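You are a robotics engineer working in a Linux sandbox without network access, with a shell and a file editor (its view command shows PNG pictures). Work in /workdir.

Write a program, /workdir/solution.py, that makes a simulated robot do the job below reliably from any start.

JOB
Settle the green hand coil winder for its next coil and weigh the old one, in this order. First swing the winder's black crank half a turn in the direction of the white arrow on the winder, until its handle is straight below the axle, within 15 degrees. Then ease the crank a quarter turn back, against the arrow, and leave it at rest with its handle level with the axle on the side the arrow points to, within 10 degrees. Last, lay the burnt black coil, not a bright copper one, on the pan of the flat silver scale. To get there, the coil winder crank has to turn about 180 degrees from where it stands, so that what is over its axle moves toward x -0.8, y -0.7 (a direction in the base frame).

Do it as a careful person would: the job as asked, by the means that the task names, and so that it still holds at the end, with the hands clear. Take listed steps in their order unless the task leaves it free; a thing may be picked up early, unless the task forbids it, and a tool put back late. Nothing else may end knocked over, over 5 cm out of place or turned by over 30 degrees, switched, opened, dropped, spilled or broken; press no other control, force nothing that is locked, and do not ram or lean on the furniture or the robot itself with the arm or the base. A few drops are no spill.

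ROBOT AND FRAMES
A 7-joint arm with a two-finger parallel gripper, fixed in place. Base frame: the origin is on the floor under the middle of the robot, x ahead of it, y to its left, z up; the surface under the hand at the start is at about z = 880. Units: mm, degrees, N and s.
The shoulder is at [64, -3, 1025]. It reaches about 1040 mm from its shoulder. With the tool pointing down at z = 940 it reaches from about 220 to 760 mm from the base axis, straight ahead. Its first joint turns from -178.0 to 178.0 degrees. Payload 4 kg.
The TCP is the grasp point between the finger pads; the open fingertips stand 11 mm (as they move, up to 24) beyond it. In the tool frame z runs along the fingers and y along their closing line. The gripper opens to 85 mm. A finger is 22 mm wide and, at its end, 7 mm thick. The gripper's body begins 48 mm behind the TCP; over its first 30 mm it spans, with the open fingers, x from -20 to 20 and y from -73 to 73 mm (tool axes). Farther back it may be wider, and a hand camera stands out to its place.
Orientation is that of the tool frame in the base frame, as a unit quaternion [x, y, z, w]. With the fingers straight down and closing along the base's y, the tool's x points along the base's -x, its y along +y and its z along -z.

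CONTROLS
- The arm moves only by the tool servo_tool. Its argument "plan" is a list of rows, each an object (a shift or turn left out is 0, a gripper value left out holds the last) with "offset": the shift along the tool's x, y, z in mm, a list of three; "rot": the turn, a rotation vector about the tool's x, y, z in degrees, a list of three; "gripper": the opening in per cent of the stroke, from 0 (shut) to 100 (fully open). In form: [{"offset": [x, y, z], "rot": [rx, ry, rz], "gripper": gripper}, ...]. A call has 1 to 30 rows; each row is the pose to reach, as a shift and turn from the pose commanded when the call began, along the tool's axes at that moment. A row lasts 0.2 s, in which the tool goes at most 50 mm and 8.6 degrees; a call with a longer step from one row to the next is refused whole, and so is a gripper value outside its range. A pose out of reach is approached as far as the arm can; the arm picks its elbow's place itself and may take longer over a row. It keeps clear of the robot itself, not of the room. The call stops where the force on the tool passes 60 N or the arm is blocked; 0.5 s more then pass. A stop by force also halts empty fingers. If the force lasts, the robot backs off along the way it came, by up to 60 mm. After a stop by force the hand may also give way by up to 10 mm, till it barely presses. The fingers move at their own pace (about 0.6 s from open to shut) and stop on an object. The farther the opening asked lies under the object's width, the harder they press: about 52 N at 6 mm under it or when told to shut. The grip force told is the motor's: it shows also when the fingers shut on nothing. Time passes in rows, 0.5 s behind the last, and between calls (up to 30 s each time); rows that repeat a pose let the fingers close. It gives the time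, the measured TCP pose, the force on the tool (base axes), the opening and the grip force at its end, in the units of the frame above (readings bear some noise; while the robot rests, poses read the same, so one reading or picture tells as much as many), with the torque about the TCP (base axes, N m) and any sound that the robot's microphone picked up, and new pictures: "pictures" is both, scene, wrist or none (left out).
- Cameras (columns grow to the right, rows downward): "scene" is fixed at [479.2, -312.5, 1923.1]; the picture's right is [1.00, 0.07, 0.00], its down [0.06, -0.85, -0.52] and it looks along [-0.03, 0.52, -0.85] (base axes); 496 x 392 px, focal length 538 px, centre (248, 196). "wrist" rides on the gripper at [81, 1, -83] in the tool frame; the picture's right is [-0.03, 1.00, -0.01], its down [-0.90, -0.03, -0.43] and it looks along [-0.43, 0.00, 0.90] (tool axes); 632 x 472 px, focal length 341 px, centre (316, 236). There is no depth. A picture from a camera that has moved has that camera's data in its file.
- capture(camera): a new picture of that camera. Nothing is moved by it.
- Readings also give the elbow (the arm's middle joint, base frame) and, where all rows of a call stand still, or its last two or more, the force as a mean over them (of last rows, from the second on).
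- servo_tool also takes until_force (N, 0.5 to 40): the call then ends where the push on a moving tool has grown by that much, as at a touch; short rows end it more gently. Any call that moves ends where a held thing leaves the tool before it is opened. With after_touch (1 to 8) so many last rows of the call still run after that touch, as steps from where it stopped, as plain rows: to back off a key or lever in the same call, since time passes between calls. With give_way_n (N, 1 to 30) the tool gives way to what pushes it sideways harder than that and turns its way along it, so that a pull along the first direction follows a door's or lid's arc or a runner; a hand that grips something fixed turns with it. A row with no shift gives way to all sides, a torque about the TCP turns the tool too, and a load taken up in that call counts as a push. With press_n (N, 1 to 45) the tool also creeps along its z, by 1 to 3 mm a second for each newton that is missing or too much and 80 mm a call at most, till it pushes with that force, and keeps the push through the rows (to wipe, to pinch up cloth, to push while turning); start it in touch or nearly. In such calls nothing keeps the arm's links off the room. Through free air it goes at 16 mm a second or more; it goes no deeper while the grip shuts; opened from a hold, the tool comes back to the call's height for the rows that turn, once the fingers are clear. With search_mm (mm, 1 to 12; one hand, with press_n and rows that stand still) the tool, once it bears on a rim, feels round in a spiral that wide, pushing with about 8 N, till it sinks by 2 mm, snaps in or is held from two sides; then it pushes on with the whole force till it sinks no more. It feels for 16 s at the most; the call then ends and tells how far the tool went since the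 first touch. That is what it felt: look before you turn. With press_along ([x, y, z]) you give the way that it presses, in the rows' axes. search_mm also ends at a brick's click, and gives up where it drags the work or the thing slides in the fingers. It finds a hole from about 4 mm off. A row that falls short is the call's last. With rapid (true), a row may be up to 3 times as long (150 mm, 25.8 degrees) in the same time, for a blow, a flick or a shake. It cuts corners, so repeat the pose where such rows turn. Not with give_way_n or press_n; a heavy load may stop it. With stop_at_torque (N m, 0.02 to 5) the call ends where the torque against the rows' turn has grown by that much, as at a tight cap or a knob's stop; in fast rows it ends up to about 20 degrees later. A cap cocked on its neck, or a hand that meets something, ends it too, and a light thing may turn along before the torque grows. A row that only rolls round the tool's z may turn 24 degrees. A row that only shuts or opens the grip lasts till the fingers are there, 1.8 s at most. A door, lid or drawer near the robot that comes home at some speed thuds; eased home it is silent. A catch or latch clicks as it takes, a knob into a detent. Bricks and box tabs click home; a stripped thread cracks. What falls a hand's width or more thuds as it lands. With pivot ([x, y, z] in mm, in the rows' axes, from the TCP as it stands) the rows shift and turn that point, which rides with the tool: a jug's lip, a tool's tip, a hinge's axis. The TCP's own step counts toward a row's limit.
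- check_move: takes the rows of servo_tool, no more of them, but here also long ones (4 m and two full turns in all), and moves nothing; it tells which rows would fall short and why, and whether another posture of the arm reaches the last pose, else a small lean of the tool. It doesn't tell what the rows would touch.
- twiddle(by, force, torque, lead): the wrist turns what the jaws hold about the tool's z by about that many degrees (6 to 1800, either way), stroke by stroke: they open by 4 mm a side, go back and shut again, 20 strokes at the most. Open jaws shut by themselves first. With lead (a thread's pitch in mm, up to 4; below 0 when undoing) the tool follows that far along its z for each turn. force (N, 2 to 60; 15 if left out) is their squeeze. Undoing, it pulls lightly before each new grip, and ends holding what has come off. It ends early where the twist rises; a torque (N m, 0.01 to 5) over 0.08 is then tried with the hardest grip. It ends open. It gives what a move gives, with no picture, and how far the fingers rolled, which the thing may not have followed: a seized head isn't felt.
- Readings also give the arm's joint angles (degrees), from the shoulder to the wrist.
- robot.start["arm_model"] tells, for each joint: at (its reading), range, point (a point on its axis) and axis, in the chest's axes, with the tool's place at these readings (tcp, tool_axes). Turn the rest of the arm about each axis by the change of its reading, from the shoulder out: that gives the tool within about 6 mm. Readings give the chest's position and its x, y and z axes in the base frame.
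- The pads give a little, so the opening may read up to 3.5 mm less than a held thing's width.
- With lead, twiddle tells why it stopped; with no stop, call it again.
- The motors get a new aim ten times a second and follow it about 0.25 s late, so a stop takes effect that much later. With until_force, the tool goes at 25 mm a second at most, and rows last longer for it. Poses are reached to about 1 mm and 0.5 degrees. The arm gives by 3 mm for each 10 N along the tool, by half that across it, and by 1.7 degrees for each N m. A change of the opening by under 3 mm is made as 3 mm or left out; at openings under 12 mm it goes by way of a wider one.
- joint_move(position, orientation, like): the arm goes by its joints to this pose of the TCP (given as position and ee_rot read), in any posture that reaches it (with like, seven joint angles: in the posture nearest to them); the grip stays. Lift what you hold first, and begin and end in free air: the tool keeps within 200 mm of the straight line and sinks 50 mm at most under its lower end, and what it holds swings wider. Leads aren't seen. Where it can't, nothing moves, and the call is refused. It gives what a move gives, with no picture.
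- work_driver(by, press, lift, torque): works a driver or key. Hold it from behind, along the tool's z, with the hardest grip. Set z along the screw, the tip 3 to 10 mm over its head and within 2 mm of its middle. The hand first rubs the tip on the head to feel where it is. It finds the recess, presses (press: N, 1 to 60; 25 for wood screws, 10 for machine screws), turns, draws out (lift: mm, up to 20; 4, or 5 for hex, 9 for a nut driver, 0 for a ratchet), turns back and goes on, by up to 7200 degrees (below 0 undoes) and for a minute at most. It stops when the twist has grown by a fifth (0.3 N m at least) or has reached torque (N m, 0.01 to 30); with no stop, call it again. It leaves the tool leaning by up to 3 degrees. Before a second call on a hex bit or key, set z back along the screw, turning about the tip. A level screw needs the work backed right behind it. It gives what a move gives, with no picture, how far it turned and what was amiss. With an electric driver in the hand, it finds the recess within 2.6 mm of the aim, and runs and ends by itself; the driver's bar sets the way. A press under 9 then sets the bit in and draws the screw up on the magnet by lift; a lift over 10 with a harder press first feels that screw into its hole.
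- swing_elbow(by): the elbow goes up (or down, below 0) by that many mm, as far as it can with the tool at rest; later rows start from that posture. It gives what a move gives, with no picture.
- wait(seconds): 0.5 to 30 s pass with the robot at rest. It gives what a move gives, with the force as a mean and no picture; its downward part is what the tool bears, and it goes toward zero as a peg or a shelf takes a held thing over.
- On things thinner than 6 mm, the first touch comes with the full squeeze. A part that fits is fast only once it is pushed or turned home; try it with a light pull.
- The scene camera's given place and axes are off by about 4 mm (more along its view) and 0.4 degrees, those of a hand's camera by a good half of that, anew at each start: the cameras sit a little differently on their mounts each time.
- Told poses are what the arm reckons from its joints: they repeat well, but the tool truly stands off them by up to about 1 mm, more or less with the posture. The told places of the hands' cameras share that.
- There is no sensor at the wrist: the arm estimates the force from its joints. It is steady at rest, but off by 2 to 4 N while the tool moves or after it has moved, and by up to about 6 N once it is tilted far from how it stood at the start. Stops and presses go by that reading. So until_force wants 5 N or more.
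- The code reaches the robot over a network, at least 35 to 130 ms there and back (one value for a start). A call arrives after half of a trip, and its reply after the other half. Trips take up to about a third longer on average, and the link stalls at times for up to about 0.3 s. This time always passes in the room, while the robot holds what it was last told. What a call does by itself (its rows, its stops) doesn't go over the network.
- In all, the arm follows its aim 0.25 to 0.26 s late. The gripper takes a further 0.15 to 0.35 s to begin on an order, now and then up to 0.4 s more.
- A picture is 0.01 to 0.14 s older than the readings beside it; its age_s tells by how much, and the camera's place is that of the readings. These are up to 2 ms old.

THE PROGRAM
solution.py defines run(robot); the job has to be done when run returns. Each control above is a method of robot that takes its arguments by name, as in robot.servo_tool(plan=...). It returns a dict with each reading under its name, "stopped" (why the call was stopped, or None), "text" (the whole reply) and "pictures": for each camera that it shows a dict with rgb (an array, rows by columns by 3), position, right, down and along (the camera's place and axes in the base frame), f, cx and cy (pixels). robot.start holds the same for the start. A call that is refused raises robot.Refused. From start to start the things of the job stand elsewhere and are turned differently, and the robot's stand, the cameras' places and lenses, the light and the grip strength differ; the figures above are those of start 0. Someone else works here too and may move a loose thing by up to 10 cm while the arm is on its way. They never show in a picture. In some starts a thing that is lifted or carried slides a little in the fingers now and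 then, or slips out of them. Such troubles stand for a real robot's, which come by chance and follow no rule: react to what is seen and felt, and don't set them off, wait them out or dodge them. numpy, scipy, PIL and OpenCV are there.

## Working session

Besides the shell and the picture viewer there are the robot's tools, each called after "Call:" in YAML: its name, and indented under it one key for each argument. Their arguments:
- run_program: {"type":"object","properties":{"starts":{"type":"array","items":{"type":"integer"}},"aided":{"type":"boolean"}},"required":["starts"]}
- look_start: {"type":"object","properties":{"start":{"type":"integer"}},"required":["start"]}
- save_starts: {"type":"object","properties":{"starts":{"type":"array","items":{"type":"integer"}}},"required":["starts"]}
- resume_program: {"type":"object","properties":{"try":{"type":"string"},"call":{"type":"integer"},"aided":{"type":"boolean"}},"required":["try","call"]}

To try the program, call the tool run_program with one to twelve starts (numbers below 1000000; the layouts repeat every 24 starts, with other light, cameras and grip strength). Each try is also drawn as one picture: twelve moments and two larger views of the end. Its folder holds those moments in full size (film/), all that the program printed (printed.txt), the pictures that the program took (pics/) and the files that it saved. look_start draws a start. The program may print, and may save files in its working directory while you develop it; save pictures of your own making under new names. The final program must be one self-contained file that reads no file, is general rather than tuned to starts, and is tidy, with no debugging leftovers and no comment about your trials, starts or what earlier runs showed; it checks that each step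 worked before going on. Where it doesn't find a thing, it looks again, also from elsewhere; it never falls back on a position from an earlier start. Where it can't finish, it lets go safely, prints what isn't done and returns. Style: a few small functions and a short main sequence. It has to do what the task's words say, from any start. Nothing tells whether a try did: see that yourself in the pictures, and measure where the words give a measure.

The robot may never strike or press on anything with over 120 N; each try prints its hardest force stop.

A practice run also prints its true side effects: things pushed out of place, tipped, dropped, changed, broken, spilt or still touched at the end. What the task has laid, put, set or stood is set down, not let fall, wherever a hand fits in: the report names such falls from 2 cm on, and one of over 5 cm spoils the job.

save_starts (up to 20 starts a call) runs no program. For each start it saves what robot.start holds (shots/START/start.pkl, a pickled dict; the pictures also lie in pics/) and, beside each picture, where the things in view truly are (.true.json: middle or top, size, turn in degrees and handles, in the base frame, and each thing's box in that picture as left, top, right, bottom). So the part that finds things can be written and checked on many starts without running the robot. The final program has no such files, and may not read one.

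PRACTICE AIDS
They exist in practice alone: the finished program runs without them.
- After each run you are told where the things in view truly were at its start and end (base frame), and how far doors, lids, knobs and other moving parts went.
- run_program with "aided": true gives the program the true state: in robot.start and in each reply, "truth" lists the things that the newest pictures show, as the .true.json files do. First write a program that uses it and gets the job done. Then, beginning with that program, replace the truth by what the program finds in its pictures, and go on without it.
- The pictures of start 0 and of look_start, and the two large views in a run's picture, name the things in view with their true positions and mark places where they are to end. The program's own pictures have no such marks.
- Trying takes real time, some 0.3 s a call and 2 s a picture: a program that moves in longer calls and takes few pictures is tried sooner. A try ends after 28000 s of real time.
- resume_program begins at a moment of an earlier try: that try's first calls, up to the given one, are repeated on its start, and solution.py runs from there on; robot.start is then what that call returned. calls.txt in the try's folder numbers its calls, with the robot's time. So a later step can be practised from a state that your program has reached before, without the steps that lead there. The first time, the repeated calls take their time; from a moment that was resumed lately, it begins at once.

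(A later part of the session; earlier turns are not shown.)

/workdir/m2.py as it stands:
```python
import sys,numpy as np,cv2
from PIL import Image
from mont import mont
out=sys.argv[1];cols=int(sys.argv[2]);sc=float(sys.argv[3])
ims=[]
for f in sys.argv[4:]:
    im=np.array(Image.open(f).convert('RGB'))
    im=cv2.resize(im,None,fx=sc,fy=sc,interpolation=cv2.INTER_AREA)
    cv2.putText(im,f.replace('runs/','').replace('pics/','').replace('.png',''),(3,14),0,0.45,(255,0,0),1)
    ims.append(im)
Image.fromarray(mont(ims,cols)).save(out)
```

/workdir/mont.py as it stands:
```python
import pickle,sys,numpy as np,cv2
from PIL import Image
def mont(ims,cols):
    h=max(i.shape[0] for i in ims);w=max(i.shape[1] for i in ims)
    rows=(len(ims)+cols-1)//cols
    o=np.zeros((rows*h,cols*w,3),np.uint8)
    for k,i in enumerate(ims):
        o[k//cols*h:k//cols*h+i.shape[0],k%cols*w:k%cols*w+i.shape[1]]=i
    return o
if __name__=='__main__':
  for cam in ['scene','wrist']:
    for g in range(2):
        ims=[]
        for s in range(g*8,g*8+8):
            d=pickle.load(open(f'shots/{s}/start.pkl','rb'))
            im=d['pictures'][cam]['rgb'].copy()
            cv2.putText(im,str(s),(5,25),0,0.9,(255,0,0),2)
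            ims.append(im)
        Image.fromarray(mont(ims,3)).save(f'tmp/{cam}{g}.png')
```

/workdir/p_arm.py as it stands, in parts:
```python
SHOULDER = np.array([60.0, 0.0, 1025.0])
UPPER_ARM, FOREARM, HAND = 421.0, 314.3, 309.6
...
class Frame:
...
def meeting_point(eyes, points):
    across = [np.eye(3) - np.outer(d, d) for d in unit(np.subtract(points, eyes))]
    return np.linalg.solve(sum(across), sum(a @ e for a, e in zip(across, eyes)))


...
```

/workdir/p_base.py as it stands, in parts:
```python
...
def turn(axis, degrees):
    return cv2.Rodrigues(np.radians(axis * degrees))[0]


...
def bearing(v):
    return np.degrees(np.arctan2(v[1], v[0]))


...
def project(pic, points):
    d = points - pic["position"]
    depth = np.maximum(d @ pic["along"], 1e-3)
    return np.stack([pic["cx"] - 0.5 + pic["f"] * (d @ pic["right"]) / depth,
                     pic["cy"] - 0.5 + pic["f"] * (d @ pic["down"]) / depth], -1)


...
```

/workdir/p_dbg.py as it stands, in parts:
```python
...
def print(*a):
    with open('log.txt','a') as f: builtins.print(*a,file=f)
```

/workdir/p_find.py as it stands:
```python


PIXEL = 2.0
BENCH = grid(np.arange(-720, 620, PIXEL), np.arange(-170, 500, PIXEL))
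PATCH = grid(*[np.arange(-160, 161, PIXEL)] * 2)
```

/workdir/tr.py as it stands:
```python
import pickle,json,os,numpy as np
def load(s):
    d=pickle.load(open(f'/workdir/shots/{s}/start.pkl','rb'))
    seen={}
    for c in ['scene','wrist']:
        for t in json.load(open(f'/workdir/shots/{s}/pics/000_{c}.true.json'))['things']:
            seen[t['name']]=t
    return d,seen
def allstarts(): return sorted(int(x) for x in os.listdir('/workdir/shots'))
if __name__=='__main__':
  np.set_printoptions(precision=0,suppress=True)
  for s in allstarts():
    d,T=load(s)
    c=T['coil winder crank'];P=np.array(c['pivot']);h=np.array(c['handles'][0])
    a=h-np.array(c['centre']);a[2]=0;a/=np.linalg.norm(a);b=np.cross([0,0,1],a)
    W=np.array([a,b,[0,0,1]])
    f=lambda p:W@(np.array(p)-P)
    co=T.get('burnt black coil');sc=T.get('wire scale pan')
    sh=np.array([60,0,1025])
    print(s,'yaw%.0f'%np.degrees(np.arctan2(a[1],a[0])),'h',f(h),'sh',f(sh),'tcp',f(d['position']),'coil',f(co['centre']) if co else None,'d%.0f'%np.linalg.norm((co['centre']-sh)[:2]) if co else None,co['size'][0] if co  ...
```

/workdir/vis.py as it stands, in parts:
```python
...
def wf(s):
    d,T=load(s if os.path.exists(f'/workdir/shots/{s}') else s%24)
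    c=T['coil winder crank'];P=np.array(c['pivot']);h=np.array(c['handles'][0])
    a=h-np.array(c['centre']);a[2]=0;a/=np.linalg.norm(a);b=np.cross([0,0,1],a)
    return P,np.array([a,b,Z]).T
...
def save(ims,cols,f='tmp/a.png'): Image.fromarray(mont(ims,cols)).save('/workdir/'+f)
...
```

Call:
run_program:
  starts: [0,1,2,3,4,5,6,7,8,9,10,15]

```text
start 0: the program ran to its end; ended at 93 s after 53 calls; force stops 0; side effects: none; picture: runs/010_start0/film.png
truly, at the start (base frame, mm): coil winder crank middle [271.0, 377.0, 1056.0], turned to 0.0 degrees (shut 0.0, open 360.0); burnt black coil middle [541.0, 696.0, 885.0], turned 120.0 degrees; wire scale pan top [699.0, 72.0, 897.0], turned -67.0 degrees; turn counter hand middle [303.0, 275.0, 1093.0], turned to 0.0 degrees (shut 0.0, open 360.0); winder wire reel middle [436.0, 552.0, 980.0], turned to 0.0 degrees (shut 0.0, open 360.0)
truly, at the end (base frame, mm): coil winder crank middle [266.0, 373.0, 1050.0], turned to 90.0 degrees (shut 0.0, open 360.0); burnt black coil middle [541.0, 696.0, 885.0], turned 120.0 degrees; wire scale pan top [699.0, 72.0, 897.0], turned -67.0 degrees; winder wire reel middle [436.0, 552.0, 980.0], turned to 90.0 degrees (shut 0.0, open 360.0); varnish brush middle [214.0, 596.0, 888.0], turned -104.0 degrees; tin varnish cup middle [271.0, 840.0, 925.0], turned 76.0 degrees
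truly, parts that move: coil winder crank turns from 0 (shut) to 360 (open) degrees: 0 at the start, -0.1 to 179.6 on the way, 90 at the end; turn counter hand turns from 0 (shut) to 360 (open) degrees: 0 at the start, 0 to 0 on the way, 0 at the end; winder wire reel turns from 0 (shut) to 360 (open) degrees: 0 at the start, -0.1 to 179.6 on the way, 90 at the end; wire scale tare button slides from 0 (shut) to 2 (open) mm: -0 at the start, -0 to -0 on the way, -0 at the end

start 1: the program ran to its end; ended at 90 s after 53 calls; force stops 0; side effects: none; picture: runs/010_start1/film.png
truly, at the start (base frame, mm): coil winder crank middle [346.0, -272.0, 1047.0], turned to 0.0 degrees (shut 0.0, open 360.0); burnt black coil middle [728.0, -455.0, 876.0], turned 0.0 degrees; wire scale pan top [55.0, -568.0, 889.0], turned -151.0 degrees; turn counter hand middle [242.0, -298.0, 1084.0], turned to 0.0 degrees (shut 0.0, open 360.0); wire scale tare button middle [-43.0, -503.0, 890.0], slid to -0.0 (shut 0.0, open 2.0); wire scale middle [46.0, -552.0, 880.0], turned -151.0 degrees
truly, at the end (base frame, mm): coil winder crank middle [342.0, -267.0, 1041.0], turned to 90.1 degrees (shut 0.0, open 360.0); burnt black coil middle [728.0, -455.0, 876.0], turned 0.0 degrees; wire scale pan top [55.0, -568.0, 889.0], turned -151.0 degrees; winder wire reel middle [512.0, -446.0, 971.0], turned to 90.1 degrees (shut 0.0, open 360.0); varnish brush middle [558.0, -103.0, 879.0], turned 125.0 degrees; tin varnish cup middle [790.0, -117.0, 916.0], turned -10.0 degrees
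truly, parts that move: coil winder crank turns from 0 (shut) to 360 (open) degrees: 0 at the start, 0 to 180 on the way, 90.1 at the end; turn counter hand turns from 0 (shut) to 360 (open) degrees: 0 at the start, 0 to 0 on the way, 0 at the end; wire scale tare button slides from 0 (shut) to 2 (open) mm: -0 at the start, -0 to -0 on the way, -0 at the end; winder wire reel turns from 0 (shut) to 360 (open) degrees: 0 at the start, 0 to 180 on the way, 90.1 at the end

start 2: the program ran to its end; ended at 89 s after 53 calls; force stops 0; side effects: none; picture: runs/010_start2/film.png
truly, at the start (base frame, mm): coil winder crank middle [376.0, -399.0, 1057.0], turned to 0.0 degrees (shut 0.0, open 360.0); burnt black coil middle [698.0, -439.0, 886.0], turned 126.0 degrees; wire scale pan top [53.0, -795.0, 898.0], turned -145.0 degrees
truly, at the end (base frame, mm): coil winder crank middle [371.0, -395.0, 1050.0], turned to 91.1 degrees (shut 0.0, open 360.0); burnt black coil middle [698.0, -439.0, 886.0], turned 126.0 degrees; wire scale pan top [53.0, -795.0, 898.0], turned -145.0 degrees; winder wire reel middle [574.0, -536.0, 980.0], turned to 91.1 degrees (shut 0.0, open 360.0); tin varnish cup middle [780.0, -228.0, 926.0], turned 50.0 degrees; varnish brush middle [553.0, -158.0, 889.0], turned 179.0 degrees
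truly, parts that move: coil winder crank turns from 0 (shut) to 360 (open) degrees: 0 at the start, 0 to 178.9 on the way, 91.1 at the end; winder wire reel turns from 0 (shut) to 360 (open) degrees: 0 at the start, 0 to 178.9 on the way, 91.1 at the end; wire scale tare button slides from 0 (shut) to 2 (open) mm: -0 at the start, -0 to -0 on the way, -0 at the end; turn counter hand turns from 0 (shut) to 360 (open) degrees: 1.8 at the start, 0.9 to 1.8 on the way, 0.9 at the end

start 3: the program ran to its end; ended at 97 s after 53 calls; force stops 0; side effects: none; picture: runs/010_start3/film.png
truly, at the start (base frame, mm): coil winder crank middle [362.0, 279.0, 1050.0], turned to 0.0 degrees (shut 0.0, open 360.0); burnt black coil middle [731.0, 360.0, 879.0], turned 155.0 degrees; wire scale pan top [498.0, -224.0, 892.0], turned -100.0 degrees; turn counter hand middle [325.0, 179.0, 1087.0], turned to 0.0 degrees (shut 0.0, open 360.0)
truly, at the end (base frame, mm): coil winder crank middle [356.0, 279.0, 1044.0], turned to 89.1 degrees (shut 0.0, open 360.0); burnt black coil middle [731.0, 360.0, 879.0], turned 155.0 degrees; wire scale pan top [498.0, -224.0, 892.0], turned -100.0 degrees; winder wire reel middle [600.0, 316.0, 974.0], turned to 89.1 degrees (shut 0.0, open 360.0); spanner middle [810.0, 494.0, 1413.0], turned 171.0 degrees; tin varnish cup middle [615.0, 601.0, 919.0], turned 117.0 degrees; varnish brush middle [426.0, 587.0, 882.0], turned -177.0 degrees
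truly, parts that move: coil winder crank turns from 0 (shut) to 360 (open) degrees: 0 at the start, 0 to 177.2 on the way, 89.1 at the end; turn counter hand turns from 0 (shut) to 360 (open) degrees: 0 at the start, 0 to 1.8 on the way, 0.9 at the end; winder wire reel turns from 0 (shut) to 360 (open) degrees: 0 at the start, 0 to 177.2 on the way, 89.1 at the end; wire scale tare button slides from 0 (shut) to 2 (open) mm: -0 at the start, -0 to -0 on the way, -0 at the end

start 4: the program ran to its end; ended at 92 s after 53 calls; force stops 0; side effects: none; picture: runs/010_start4/film.png
truly, at the start (base frame, mm): coil winder crank middle [534.0, 364.0, 1054.0], turned to 0.0 degrees (shut 0.0, open 360.0); burnt black coil middle [888.0, 747.0, 883.0], turned 115.0 degrees; wire scale pan top [618.0, -43.0, 895.0], turned -77.0 degrees; turn counter hand middle [499.0, 263.0, 1091.0], turned to 0.0 degrees (shut 0.0, open 360.0); wire scale tare button middle [530.0, -120.0, 897.0], slid to -0.0 (shut 0.0, open 2.0); wire scale middle [601.0, -47.0, 886.0], turned -77.0 degrees
truly, at the end (base frame, mm): coil winder crank middle [527.0, 363.0, 1048.0], turned to 89.3 degrees (shut 0.0, open 360.0); burnt black coil middle [888.0, 747.0, 883.0], turned 115.0 degrees; wire scale pan top [618.0, -43.0, 895.0], turned -77.0 degrees; winder wire reel middle [771.0, 408.0, 978.0], turned to 89.3 degrees (shut 0.0, open 360.0); varnish brush middle [516.0, 645.0, 886.0], turned 178.0 degrees; spanner middle [975.0, 592.0, 1416.0], turned 173.0 degrees; tin varnish cup middle [633.0, 808.0, 923.0], turned 86.0 degrees
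truly, parts that move: coil winder crank turns from 0 (shut) to 360 (open) degrees: 0 at the start, 0 to 175.9 on the way, 89.3 at the end; turn counter hand turns from 0 (shut) to 360 (open) degrees: 0 at the start, 0 to 1.8 on the way, 0.9 at the end; wire scale tare button slides from 0 (shut) to 2 (open) mm: -0 at the start, -0 to -0 on the way, -0 at the end; winder wire reel turns from 0 (shut) to 360 (open) degrees: 0 at the start, 0 to 175.9 on the way, 89.3 at the end

start 5: the program ran to its end; ended at 87 s after 53 calls; force stops 0; side effects: none; picture: runs/010_start5/film.png
truly, at the start (base frame, mm): coil winder crank middle [336.0, -286.0, 1054.0], turned to 0.0 degrees (shut 0.0, open 360.0); burnt black coil middle [717.0, -407.0, 883.0], turned -75.0 degrees; wire scale pan top [48.0, -637.0, 895.0], turned -131.0 degrees; turn counter hand middle [236.0, -325.0, 1090.0], turned to 0.0 degrees (shut 0.0, open 360.0)
truly, at the end (base frame, mm): coil winder crank middle [331.0, -282.0, 1047.0], turned to 91.6 degrees (shut 0.0, open 360.0); burnt black coil middle [717.0, -407.0, 883.0], turned -75.0 degrees; wire scale pan top [48.0, -637.0, 895.0], turned -131.0 degrees; winder wire reel middle [521.0, -441.0, 977.0], turned to 91.6 degrees (shut 0.0, open 360.0); tin varnish cup middle [797.0, -168.0, 922.0], turned 19.0 degrees; varnish brush middle [614.0, -79.0, 885.0], turned 131.0 degrees
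truly, parts that move: coil winder crank turns from 0 (shut) to 360 (open) degrees: 0 at the start, -0.4 to 179.4 on the way, 91.6 at the end; turn counter hand turns from 0 (shut) to 360 (open) degrees: 0 at the start, 0 to 0 on the way, 0 at the end; winder wire reel turns from 0 (shut) to 360 (open) degrees: 0 at the start, -0.4 to 179.4 on the way, 91.6 at the end; wire scale tare button slides from 0 (shut) to 2 (open) mm: -0 at the start, -0 to -0 on the way, -0 at the end

start 6: the program ran to its end; ended at 87 s after 53 calls; force stops 0; side effects: none; picture: runs/010_start6/film.png
truly, at the start (base frame, mm): coil winder crank middle [498.0, -232.0, 1058.0], turned to 0.0 degrees (shut 0.0, open 360.0); burnt black coil middle [829.0, -209.0, 887.0], turned -170.0 degrees; wire scale pan top [240.0, -558.0, 899.0], turned -129.0 degrees; turn counter hand middle [399.0, -273.0, 1095.0], turned to 0.0 degrees (shut 0.0, open 360.0)
truly, at the end (base frame, mm): coil winder crank middle [493.0, -228.0, 1051.0], turned to 90.9 degrees (shut 0.0, open 360.0); burnt black coil middle [829.0, -209.0, 887.0], turned -170.0 degrees; wire scale pan top [240.0, -558.0, 899.0], turned -129.0 degrees; winder wire reel middle [687.0, -382.0, 981.0], turned to 90.9 degrees (shut 0.0, open 360.0); tin varnish cup middle [933.0, -103.0, 926.0], turned 39.0 degrees; varnish brush middle [792.0, 49.0, 890.0], turned 102.0 degrees
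truly, parts that move: coil winder crank turns from 0 (shut) to 360 (open) degrees: 0 at the start, 0 to 179 on the way, 90.9 at the end; turn counter hand turns from 0 (shut) to 360 (open) degrees: 0 at the start, 0 to 0 on the way, 0 at the end; winder wire reel turns from 0 (shut) to 360 (open) degrees: 0 at the start, 0 to 179 on the way, 90.9 at the end; wire scale tare button slides from 0 (shut) to 2 (open) mm: -0 at the start, -0 to -0 on the way, -0 at the end

start 7: the program ran to its end; ended at 92 s after 53 calls; force stops 0; side effects: none; picture: runs/010_start7/film.png
truly, at the start (base frame, mm): coil winder crank middle [461.0, 12.0, 1062.0], turned to 0.0 degrees (shut 0.0, open 360.0); burnt black coil middle [866.0, 133.0, 891.0], turned -50.0 degrees; wire scale pan top [560.0, -489.0, 903.0], turned -87.0 degrees; turn counter hand middle [416.0, -85.0, 1099.0], turned to 0.0 degrees (shut 0.0, open 360.0); varnish brush middle [543.0, 233.0, 894.0], turned -155.0 degrees; winder wire reel middle [701.0, 31.0, 985.0], turned to 0.0 degrees (shut 0.0, open 360.0)
truly, at the end (base frame, mm): coil winder crank middle [454.0, 12.0, 1055.0], turned to 90.8 degrees (shut 0.0, open 360.0); burnt black coil middle [866.0, 133.0, 891.0], turned -50.0 degrees; wire scale pan top [560.0, -489.0, 903.0], turned -87.0 degrees; winder wire reel middle [701.0, 31.0, 985.0], turned to 90.8 degrees (shut 0.0, open 360.0); varnish brush middle [543.0, 233.0, 894.0], turned -155.0 degrees; tin varnish cup middle [695.0, 386.0, 931.0], turned 41.0 degrees
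truly, parts that move: coil winder crank turns from 0 (shut) to 360 (open) degrees: 0 at the start, 0 to 179.2 on the way, 90.8 at the end; turn counter hand turns from 0 (shut) to 360 (open) degrees: 0 at the start, 0 to 1.8 on the way, 0.9 at the end; winder wire reel turns from 0 (shut) to 360 (open) degrees: 0 at the start, 0 to 179.2 on the way, 90.8 at the end; wire scale tare button slides from 0 (shut) to 2 (open) mm: -0 at the start, -0 to -0 on the way, -0 at the end

start 8: the program ran to its end; ended at 92 s after 53 calls; force stops 0; side effects: none; picture: runs/010_start8/film.png
truly, at the start (base frame, mm): coil winder crank middle [390.0, -230.0, 1055.0], turned to 0.0 degrees (shut 0.0, open 360.0); burnt black coil middle [770.0, -340.0, 884.0], turned 143.0 degrees; wire scale pan top [126.0, -541.0, 896.0], turned -130.0 degrees; wire scale tare button middle [11.0, -516.0, 898.0], slid to -0.0 (shut 0.0, open 2.0); wire scale middle [112.0, -529.0, 887.0], turned -130.0 degrees
truly, at the end (base frame, mm): coil winder crank middle [385.0, -225.0, 1048.0], turned to 90.5 degrees (shut 0.0, open 360.0); burnt black coil middle [770.0, -340.0, 884.0], turned 143.0 degrees; wire scale pan top [126.0, -541.0, 896.0], turned -130.0 degrees; winder wire reel middle [572.0, -388.0, 978.0], turned to 90.5 degrees (shut 0.0, open 360.0); varnish brush middle [648.0, -64.0, 887.0], turned 150.0 degrees; tin varnish cup middle [816.0, -12.0, 924.0], turned 9.0 degrees
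truly, parts that move: coil winder crank turns from 0 (shut) to 360 (open) degrees: 0 at the start, -0.5 to 180 on the way, 90.5 at the end; wire scale tare button slides from 0 (shut) to 2 (open) mm: -0 at the start, -0 to -0 on the way, -0 at the end; winder wire reel turns from 0 (shut) to 360 (open) degrees: 0 at the start, -0.5 to 180 on the way, 90.5 at the end; turn counter hand turns from 0 (shut) to 360 (open) degrees: 0 at the start, 0 to 1.8 on the way, 0.9 at the end

start 9: the program ran to its end; ended at 97 s after 53 calls; force stops 0; side effects: none; picture: runs/010_start9/film.png
truly, at the start (base frame, mm): coil winder crank middle [284.0, 301.0, 1066.0], turned to 0.0 degrees (shut 0.0, open 360.0); burnt black coil middle [650.0, 459.0, 895.0], turned -167.0 degrees; wire scale pan top [414.0, -184.0, 907.0], turned -81.0 degrees; turn counter hand middle [243.0, 203.0, 1103.0], turned to 0.0 degrees (shut 0.0, open 360.0); winder wire reel middle [523.0, 329.0, 989.0], turned to 0.0 degrees (shut 0.0, open 360.0)
truly, at the end (base frame, mm): coil winder crank middle [278.0, 301.0, 1059.0], turned to 90.0 degrees (shut 0.0, open 360.0); burnt black coil middle [650.0, 459.0, 895.0], turned -167.0 degrees; winder wire reel middle [523.0, 329.0, 989.0], turned to 90.0 degrees (shut 0.0, open 360.0); tin varnish cup middle [519.0, 662.0, 935.0], turned 41.0 degrees; varnish brush middle [377.0, 587.0, 898.0], turned 122.0 degrees
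truly, parts that move: coil winder crank turns from 0 (shut) to 360 (open) degrees: 0 at the start, -0.2 to 179.9 on the way, 90 at the end; turn counter hand turns from 0 (shut) to 360 (open) degrees: 0 at the start, 0 to 1.8 on the way, 0.9 at the end; winder wire reel turns from 0 (shut) to 360 (open) degrees: 0 at the start, -0.2 to 179.9 on the way, 90 at the end; wire scale tare button slides from 0 (shut) to 2 (open) mm: -0 at the start, -0 to -0 on the way, -0 at the end

start 10: the program ran to its end; ended at 90 s after 53 calls; force stops 0; side effects: none; picture: runs/010_start10/film.png
truly, at the start (base frame, mm): coil winder crank middle [437.0, 249.0, 1061.0], turned to 0.0 degrees (shut 0.0, open 360.0); burnt black coil middle [856.0, 482.0, 890.0], turned 50.0 degrees; wire scale pan top [612.0, -247.0, 903.0], turned -99.0 degrees; turn counter hand middle [402.0, 148.0, 1098.0], turned to 0.0 degrees (shut 0.0, open 360.0); winder wire reel middle [674.0, 291.0, 985.0], turned to 0.0 degrees (shut 0.0, open 360.0)
truly, at the end (base frame, mm): coil winder crank middle [430.0, 248.0, 1055.0], turned to 90.4 degrees (shut 0.0, open 360.0); burnt black coil middle [856.0, 482.0, 890.0], turned 50.0 degrees; wire scale pan top [612.0, -247.0, 903.0], turned -99.0 degrees; winder wire reel middle [674.0, 291.0, 985.0], turned to 90.4 degrees (shut 0.0, open 360.0); varnish brush middle [456.0, 558.0, 893.0], turned 120.0 degrees; tin varnish cup middle [685.0, 656.0, 930.0], turned 77.0 degrees
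truly, parts that move: coil winder crank turns from 0 (shut) to 360 (open) degrees: 0 at the start, 0 to 177.8 on the way, 90.4 at the end; turn counter hand turns from 0 (shut) to 360 (open) degrees: 0 at the start, 0 to 1.8 on the way, 0.9 at the end; winder wire reel turns from 0 (shut) to 360 (open) degrees: 0 at the start, 0 to 177.8 on the way, 90.4 at the end; wire scale tare button slides from 0 (shut) to 2 (open) mm: -0 at the start, -0 to -0 on the way, -0 at the end

start 15: the program crashed; ended at 14 s after 6 calls; force stops 0; side effects: none; picture: runs/010_start15/film.png
truly, at the start (base frame, mm): coil winder crank middle [142.0, 412.0, 1055.0], turned to 0.0 degrees (shut 0.0, open 360.0); burnt black coil middle [272.0, 758.0, 884.0], turned 76.0 degrees; wire scale pan top [505.0, 62.0, 897.0], turned -45.0 degrees; wire scale middle [492.0, 49.0, 888.0], turned -45.0 degrees
truly, at the end (base frame, mm): coil winder crank middle [142.0, 412.0, 1055.0], turned to 0.0 degrees (shut 0.0, open 360.0); burnt black coil middle [272.0, 758.0, 884.0], turned 76.0 degrees; wire scale pan top [505.0, 62.0, 897.0], turned -45.0 degrees; winder wire reel middle [300.0, 594.0, 979.0], turned to 0.0 degrees (shut 0.0, open 360.0)
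truly, parts that move: coil winder crank turns from 0 (shut) to 360 (open) degrees: 0 at the start, 0 to 0 on the way, 0 at the end; winder wire reel turns from 0 (shut) to 360 (open) degrees: 0 at the start, 0 to 0 on the way, 0 at the end
Traceback (most recent call last):
  File "solution.py", line 358, in run
    pics = [arm.look(*view) for view in crank_views(winder)]
            ~~~~~~~~^^^^^^^
  File "solution.py", line 207, in look
    self.travel(p, R)
    ~~~~~~~~~~~^^^^^^
  File "solution.py", line 181, in travel
    self.go(*[eased(*pose) for pose in between((self.p, self.R), (p, R), 35)[:-1]], (p, R))
    ~~~~~~~^^^^^^^^^^^^^^^^^^^^^^^^^^^^^^^^^^^^^^^^^^^^^^^^^^^^^^^^^^^^^^^^^^^^^^^^^^^^^^^^
  File "solution.py", line 178, in go
    raise Trouble("the arm was held up on its way")
<run_path>.Trouble: the arm was held up on its way
```

```bash
cd /workdir && cat runs/010_start15/log.txt | sed 's/position.*elbow//' | cut -c1-420; grep -c REFUSED runs/010*/log.txt; python3 m2.py tmp/a.png 4 0.6 $(for s in 0 1 2 3 4 5 6 7 8 9 10; do ls runs/010_start$s/pics/*wrist.png | tail -1; done)
```

```text
t 0.0 p [333.3, 174.7, 1278.1] q [27.4, 6.3, -6.1, 56.3, 0.7, 117.3, 147.0] F [0.0, 0.0, 0.0] M [0.0, 0.0, 0.0] g 85.2 0.0 None
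t 5.1 p [333.8, 174.3, 1278.2] q [34.8, 6.1, 3.2, 56.6, -0.5, 117.3, 1.2] F [-0.6, 0.1, -0.7] M [0.06, -0.2, 0.25] g 85.2 0.0 None
   err 0.6 0.1 [ 32.   6.   0.  57.  -0. 117.   1.] 
REFUSED
t 7.3 p [260.1, 242.5, 1248.3] q [51.1, -0.5, -12.3, 71.3, 14.1, 105.8, -70.8] F [0.8, -1.2, 0.4] M [0.22, 0.11, 0.21] g 85.2 0.0 None
   err 82.1 37.0 [  84.    8.    0.   70.   22.  112. -125.] t: 7.3 : [60.8, -7.1, 1445.9] out of reach, approached as far as the arm can: row 7 (row 7: the arm would meet the robot's body; short by 5.0 mm and 2.0 degrees) joints allow a turn about the tool's z of: [100.0, -240.0] chest position: [-0.1, 0.1, 1024.8] chest axes: [[1.0, 0.0, 0.0], [0.0, 1.0, 0.0], [0.0, 0.0, 1.0]]
REFUSED
t 12.9 p [231.2, 268.2, 1236.5] q [175.5, -5.8, 93.2, 74.0, 25.5, 109.5, -104.2] F [3.1, 0.1, 0.1] M [0.33, 0.4, 0.22] g 85.2 0.0 None
   err 41.7 18.5 [  84.    8.    0.   70.   22.  112. -125.] t: 12.9 : [97.0, 8.9, 1443.9] out of reach, approached as far as the arm can: row 4 (row 4: joint 1 at its end (1 is at the shoulder); short by 14.0 mm and 6.0 degrees) joints allow a turn about the tool's z of: [0.0, -280.0] chest position: [-0.1, 0.1, 1024.8] chest axes: [[1.0, 0.0, 0.0], [0.0, 1.0, 0.0], [0.0, 0.0, 1.0]]
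t 13.8 p [230.5, 268.6, 1237.3] q [175.5, -5.0, 94.2, 73.9, 24.8, 109.1, -104.4] F [1.0, -0.9, -0.7] M [0.18, 0.07, 0.24] g 85.2 0.1 None
   err 41.2 17.7 [  84.    8.    0.   70.   22.  112. -125.] t: 13.8 : [90.9, 10.2, 1445.0] out of reach, approached as far as the arm can: row 1 (row 1: joint 1 at its end (1 is at the shoulder); short by 13.0 mm and 5.0 degrees) joints allow a turn about the tool's z of: [0.0, -280.0] chest position: [-0.1, 0.1, 1024.8] chest axes: [[1.0, 0.0, 0.0], [0.0, 1.0, 0.0], [0.0, 0.0, 1.0]]
runs/010_start0/log.txt:0
runs/010_start1/log.txt:0
runs/010_start10/log.txt:0
runs/010_start15/log.txt:2
runs/010_start2/log.txt:0
runs/010_start3/log.txt:0
runs/010_start4/log.txt:0
runs/010_start5/log.txt:0
runs/010_start6/log.txt:0
runs/010_start7/log.txt:0
runs/010_start8/log.txt:0
runs/010_start9/log.txt:0
```

View /workdir/tmp/a.png

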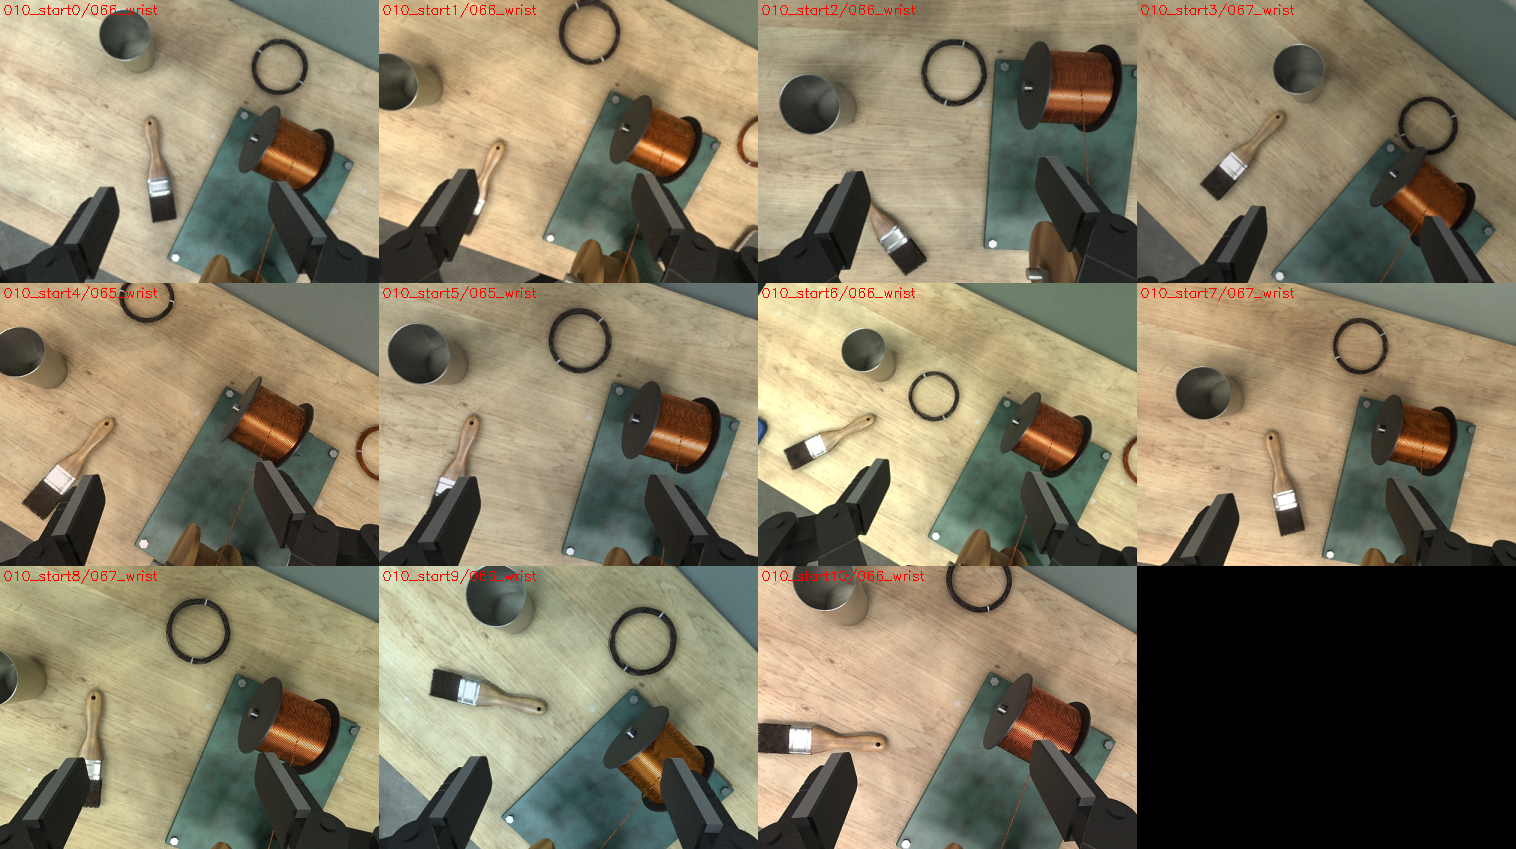

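```bash
cd /workdir && python3 - <<'EOF'
from vis import *
np.set_printoptions(precision=0,suppress=True)
for s in allstarts():
    d,T=load(s);P,W=wf(s);c=d['pictures']['scene']['position']
    print(s,c,(c-P)@W,'d_sh %.0f'%np.linalg.norm(c-[60,0,1025]),end=' | ' if s%2==0 else '\n')
EOF
python3 m2.py tmp/a.png 3 1 runs/010_start15/pics/000_scene.png runs/010_start15/pics/000_wrist.png runs/010_start15/film/11*
```

```text
0 [ 479. -312. 1923.] [ 558. -297.  873.] d_sh 1039 | 1 [ 122. -920. 1907.] [480. 370. 866.] d_sh 1276
2 [-747. -442. 2020.] [ 655. -834.  970.] d_sh 1355 | 3 [ 666.  692. 1798.] [-490.  328.  754.] d_sh 1201
4 [  -5.  956. 1657.] [-736. -484.  609.] d_sh 1148 | 5 [-395. -413. 1812.] [ 510. -425.  764.] d_sh 998
6 [ 173. -404. 2038.] [ 251. -117.  987.] d_sh 1096 | 7 [-242. -618. 2101.] [ 543. -694. 1045.] d_sh 1277
8 [-261. -688. 1781.] [ 690. -118.  733.] d_sh 1072 | 9 [-313.  535. 1720.] [-345. -591.  661.] d_sh 953
10 [ 198. -439. 1918.] [ 569. -293.  863.] d_sh 1005 | 11 [  68.  662. 2084.] [-729. -515. 1038.] d_sh 1249
12 [ -94. -892. 1950.] [ 807. -704.  898.] d_sh 1294 | 13 [  434. -1028.  2346.] [1050. -736. 1297.] d_sh 1715
14 [ 114.  460. 1780.] [ -69. -565.  736.] d_sh 886 | 15 [-866.  234. 1761.] [-667. -851.  712.] d_sh 1205
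16 [-100.  620. 1658.] [-534. -475.  603.] d_sh 900 | 17 [-315. -323. 1900.] [ 374. -474.  850.] d_sh 1006
18 [ -59.  700. 1752.] [-491. -439.  693.] d_sh 1016 | 19 [ 388. -111. 1902.] [ 427. -537.  856.] d_sh 943
20 [-1066.  -352.  2233.] [1074. -832. 1183.] d_sh 1688 | 21 [ 388. -311. 1919.] [ 509. -393.  864.] d_sh 1001
22 [ 380. -858. 2125.] [ 955. -196. 1074.] d_sh 1431 | 23 [1053. -536. 1836.] [537. 353. 786.] d_sh 1389
24 [ 424. -324. 1912.] [ 531. -346.  862.] d_sh 1012 | 25 [-176. -788. 1858.] [632.  82. 817.] d_sh 1171
28 [ 450. -543. 1624.] [ 799. -165.  576.] d_sh 898 | 34 [ 183. -603. 2244.] [ 731. -322. 1189.] d_sh 1365 | 52 [ 958. -165. 1948.] [467. 375. 900.] d_sh 1298 | 76 [-377.  853. 1933.] [-667. -864.  885.] d_sh 1320 | 
```

View /workdir/tmp/a.png

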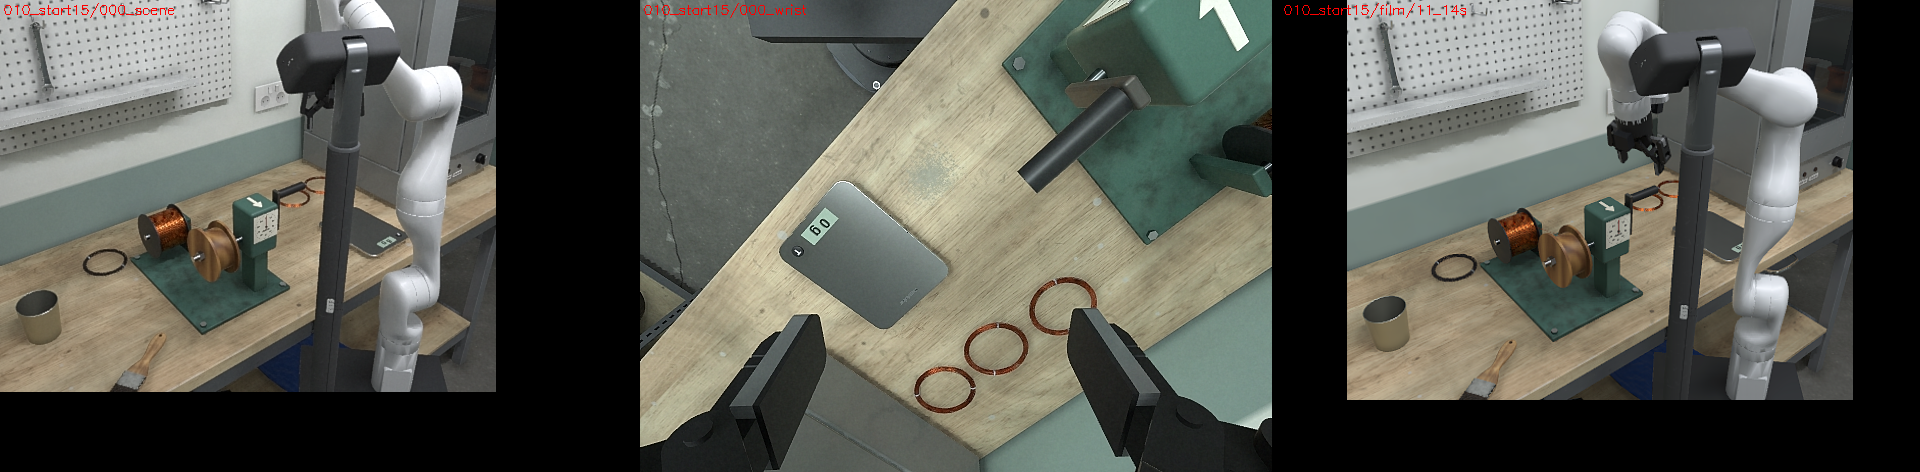

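```bash
cd /workdir && python3 m2.py tmp/a.png 4 0.9 $(for s in 2 7 9 20 76 11 12 18; do echo shots/$s/pics/000_scene.png; done); python3 - <<'EOF'
from vis import *
d,T=load(15);print({k:v for k,v in d.items() if k not in('pictures','text')})
c=d['pictures']['scene']
for u,v in[(338,60),(398,50),(280,65),(320,390)]:
    r=c['along']+c['right']*(u-c['cx'])/c['f']+c['down']*(v-c['cy'])/c['f']
    print([(c['position']+t*r).round() for t in(600,700,800,900,1000,1100)])
EOF
```

```text
{'stopped': None, 't': 0.0, 'position': [333.3, 174.7, 1278.1], 'ee_rot': [-0.001, 1.0, 0.001, 0.0], 'force': [0.0, 0.0, 0.0], 'moment': [0.0, 0.0, 0.0], 'grip_width': 85.2, 'grasp_force': 0.0, 'joint angles': [27.4, 6.3, -6.1, 56.3, 0.7, 117.3, 147.0], 'elbow': [103.1, 16.2, 1443.2], 'chest position': [-0.1, 0.1, 1024.8], 'chest axes': [[1.0, 0.0, 0.0], [0.0, 1.0, 0.0], [0.0, 0.0, 1.0]], 'arm_model': {'at': [27.4, 6.34, -6.06, 56.34, 0.69, 117.31, 147.02], 'range': [[-175.0, 175.0], [-126.0, 126.0], [-175.0, 175.0], [2.0, 145.0], [-175.0, 175.0], [-117.0, 117.0], [-175.0, 175.0]], 'point': [[60.0, 0.0, -128.4], [62.5, -4.8, 0.0], [86.0, 0.3, 209.1], [103.1, 16.3, 418.3], [254.7, 122.6, 514.1], [333.4, 174.1, 562.8], [333.4, 174.5, 395.4]], 'axis': [[0.0, 0.0, 1.0], [-0.4603, 0.8878, 0.0], [-0.098, -0.0508, -0.9939], [-0.5509, 0.8345, 0.0117], [-0.7441, -0.4848, -0.4596], [-0.5463, 0.8376, 0.001], [-0.0002, -0.0013, 1.0]], 'slides': [False, False, False, False, False, False, False], 'tcp': [333.4, 174.7, 253.3], 'tool_axes': [[-1.0, -0.0023, -0.0002], [-0.0023, 1.0, 0.0013], [0.0002, 0.0013, -1.0]]}}
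[array([-262.,  199., 1596.]), array([-161.,  193., 1568.]), array([ -61.,  187., 1541.]), array([  40.,  182., 1513.]), array([ 141.,  176., 1486.]), array([ 241.,  170., 1458.])]
[array([-249.,  133., 1605.]), array([-146.,  116., 1579.]), array([ -44.,  100., 1554.]), array([  59.,   83., 1528.]), array([ 162.,   66., 1502.]), array([ 265.,   49., 1476.])]
[array([-272.,  263., 1591.]), array([-173.,  268., 1563.]), array([ -74.,  273., 1534.]), array([  25.,  278., 1506.]), array([ 124.,  282., 1478.]), array([ 223.,  287., 1449.])]
[array([-445.,  199., 1276.]), array([-375.,  193., 1195.]), array([-305.,  188., 1115.]), array([-234.,  182., 1034.]), array([-164.,  176.,  953.]), array([-94., 170., 872.])]
```

View /workdir/tmp/a.png

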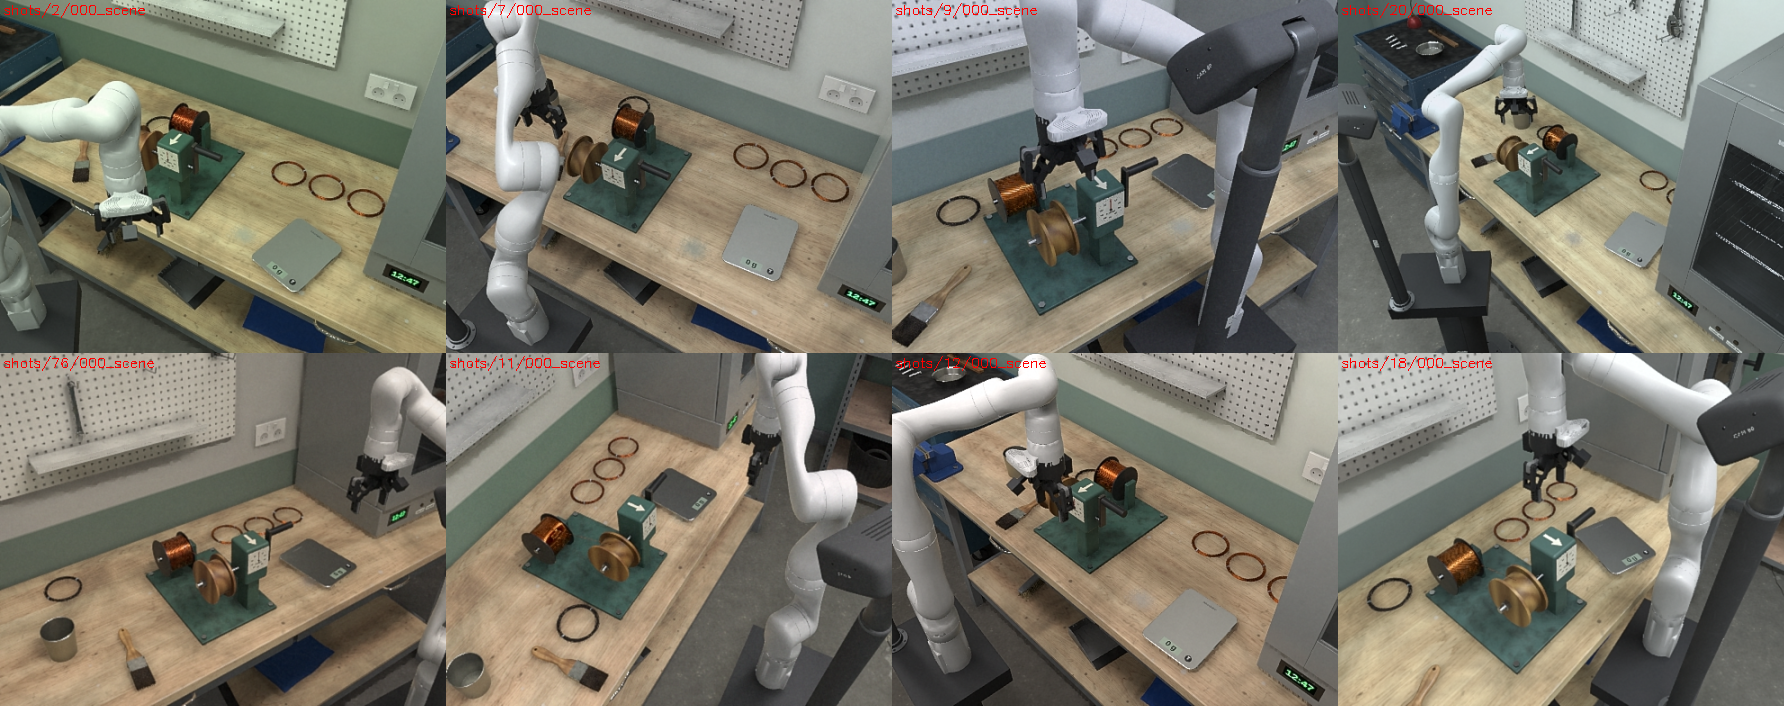

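```bash
cd /workdir && cat > lib.py <<'EOF'
exec(''.join(open('/workdir/'+f).read() for f in('p_base.py','p_arm.py','p_clear.py','p_find.py')))
from vis import wf,load,allstarts,save,runs,pic
import sys,re,glob,json,os
np.set_printoptions(precision=0,suppress=True,linewidth=200)
def true_winder(s):
    P,W=wf(s);return Frame(P,bearing(W[:,0]))
EOF
python3 - <<'EOF'
from lib import *
def ray(s,u,v):
    c=load(s)[0]['pictures']['scene'];return c['position'],c['position']+c['along']+c['right']*(u-c['cx'])/c['f']+c['down']*(v-c['cy'])/c['f']
for pts in ([(15,338,58),(9,398,61)],[(9,345,80),(11,442,248),(18,440,83)]):
    print(meeting_point(*zip(*[ray(*p) for p in pts])))
ims=[]
box=np.array([(-130,85,1500),(-10,275,1600)])
for s in (15,9,11,18,20):
    c=load(s)[0]['pictures']['scene'];im=c['rgb'].copy()
    C=np.array([[box[i,0],box[j,1],box[k,2]] for i in(0,1) for j in(0,1) for k in(0,1)]);U=project(c,C).astype(int)
    for i in range(8):
        for b in(1,2,4):
            if not i&b: cv2.line(im,tuple(U[i]),tuple(U[i|b]),(255,0,255))
    ims.append(im)
save(ims,3)
out=[]
for d in glob.glob('runs/*/log.txt'):
    best=None
    for l in open(d):
        m=re.match(r't (\S+) p (\[.*?\]) q (\[.*?\])',l)
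        if not m: continue
        q=eval(m[3]);A=turn(Z,q[0])@turn(Y,q[1]);e=SHOULDER+A@Z*UPPER_ARM;w=e+A@turn(Z,-q[2])@turn(Y,q[3])@Z*FOREARM
        L=np.linspace(e,w,20);dd=norm(L-np.clip(L,*box),axis=1).min()
        if best is None or dd<best[0]: best=(round(dd),d,q,w)
    if best: out.append(best)
for o in sorted(out,key=lambda o:o[0])[:12]: print(*o)
EOF
```

```text
[ -27.  185. 1536.]
[  17.  202. 1512.]
85 runs/006_start10/log.txt [-18.0, -15.0, 6.2, 128.9, -36.6, 50.3, -36.8] [ 220.  -80. 1304.]
86 runs/010_start10/log.txt [-17.3, -15.4, 6.0, 128.8, -35.5, 49.9, -38.2] [ 220.  -77. 1306.]
89 runs/007_start13/log.txt [111.2, 6.1, 76.1, 79.9, -8.9, 78.8, 8.7] [ 295.  225. 1491.]
90 runs/007_start16/log.txt [-16.4, -8.5, 39.1, 131.0, -42.7, 72.6, -2.3] [ 162. -186. 1265.]
106 runs/010_start15/log.txt [51.1, -0.5, -12.3, 71.3, 14.1, 105.8, -70.8] [ 190.  263. 1549.]
106 runs/007_start18/log.txt [8.0, -10.3, -2.7, 81.2, -0.8, 109.1, -107.6] [ 277.   45. 1542.]
109 runs/010_start9/log.txt [63.9, -2.3, 2.3, 77.3, 19.1, 111.5, -146.4] [ 197.  252. 1527.]
112 runs/010_start4/log.txt [-19.5, -2.0, -10.4, 122.3, -68.3, 43.9, -16.5] [ 314.  -39. 1287.]
113 runs/006_start4/log.txt [-18.2, -1.8, -9.6, 122.3, -68.3, 43.4, -16.4] [ 315.  -37. 1286.]
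114 runs/007_start21/log.txt [74.5, 12.3, 6.4, 64.2, 23.8, 111.3, -104.3] [ 196.  371. 1510.]
119 runs/006_start3/log.txt [13.9, -10.5, 13.6, 91.3, -7.9, 99.9, -87.5] [ 296.  -18. 1488.]
119 runs/010_start1/log.txt [-96.1, -0.9, 24.7, 122.5, -58.9, 70.6, 14.6] [ -75. -224. 1281.]
```

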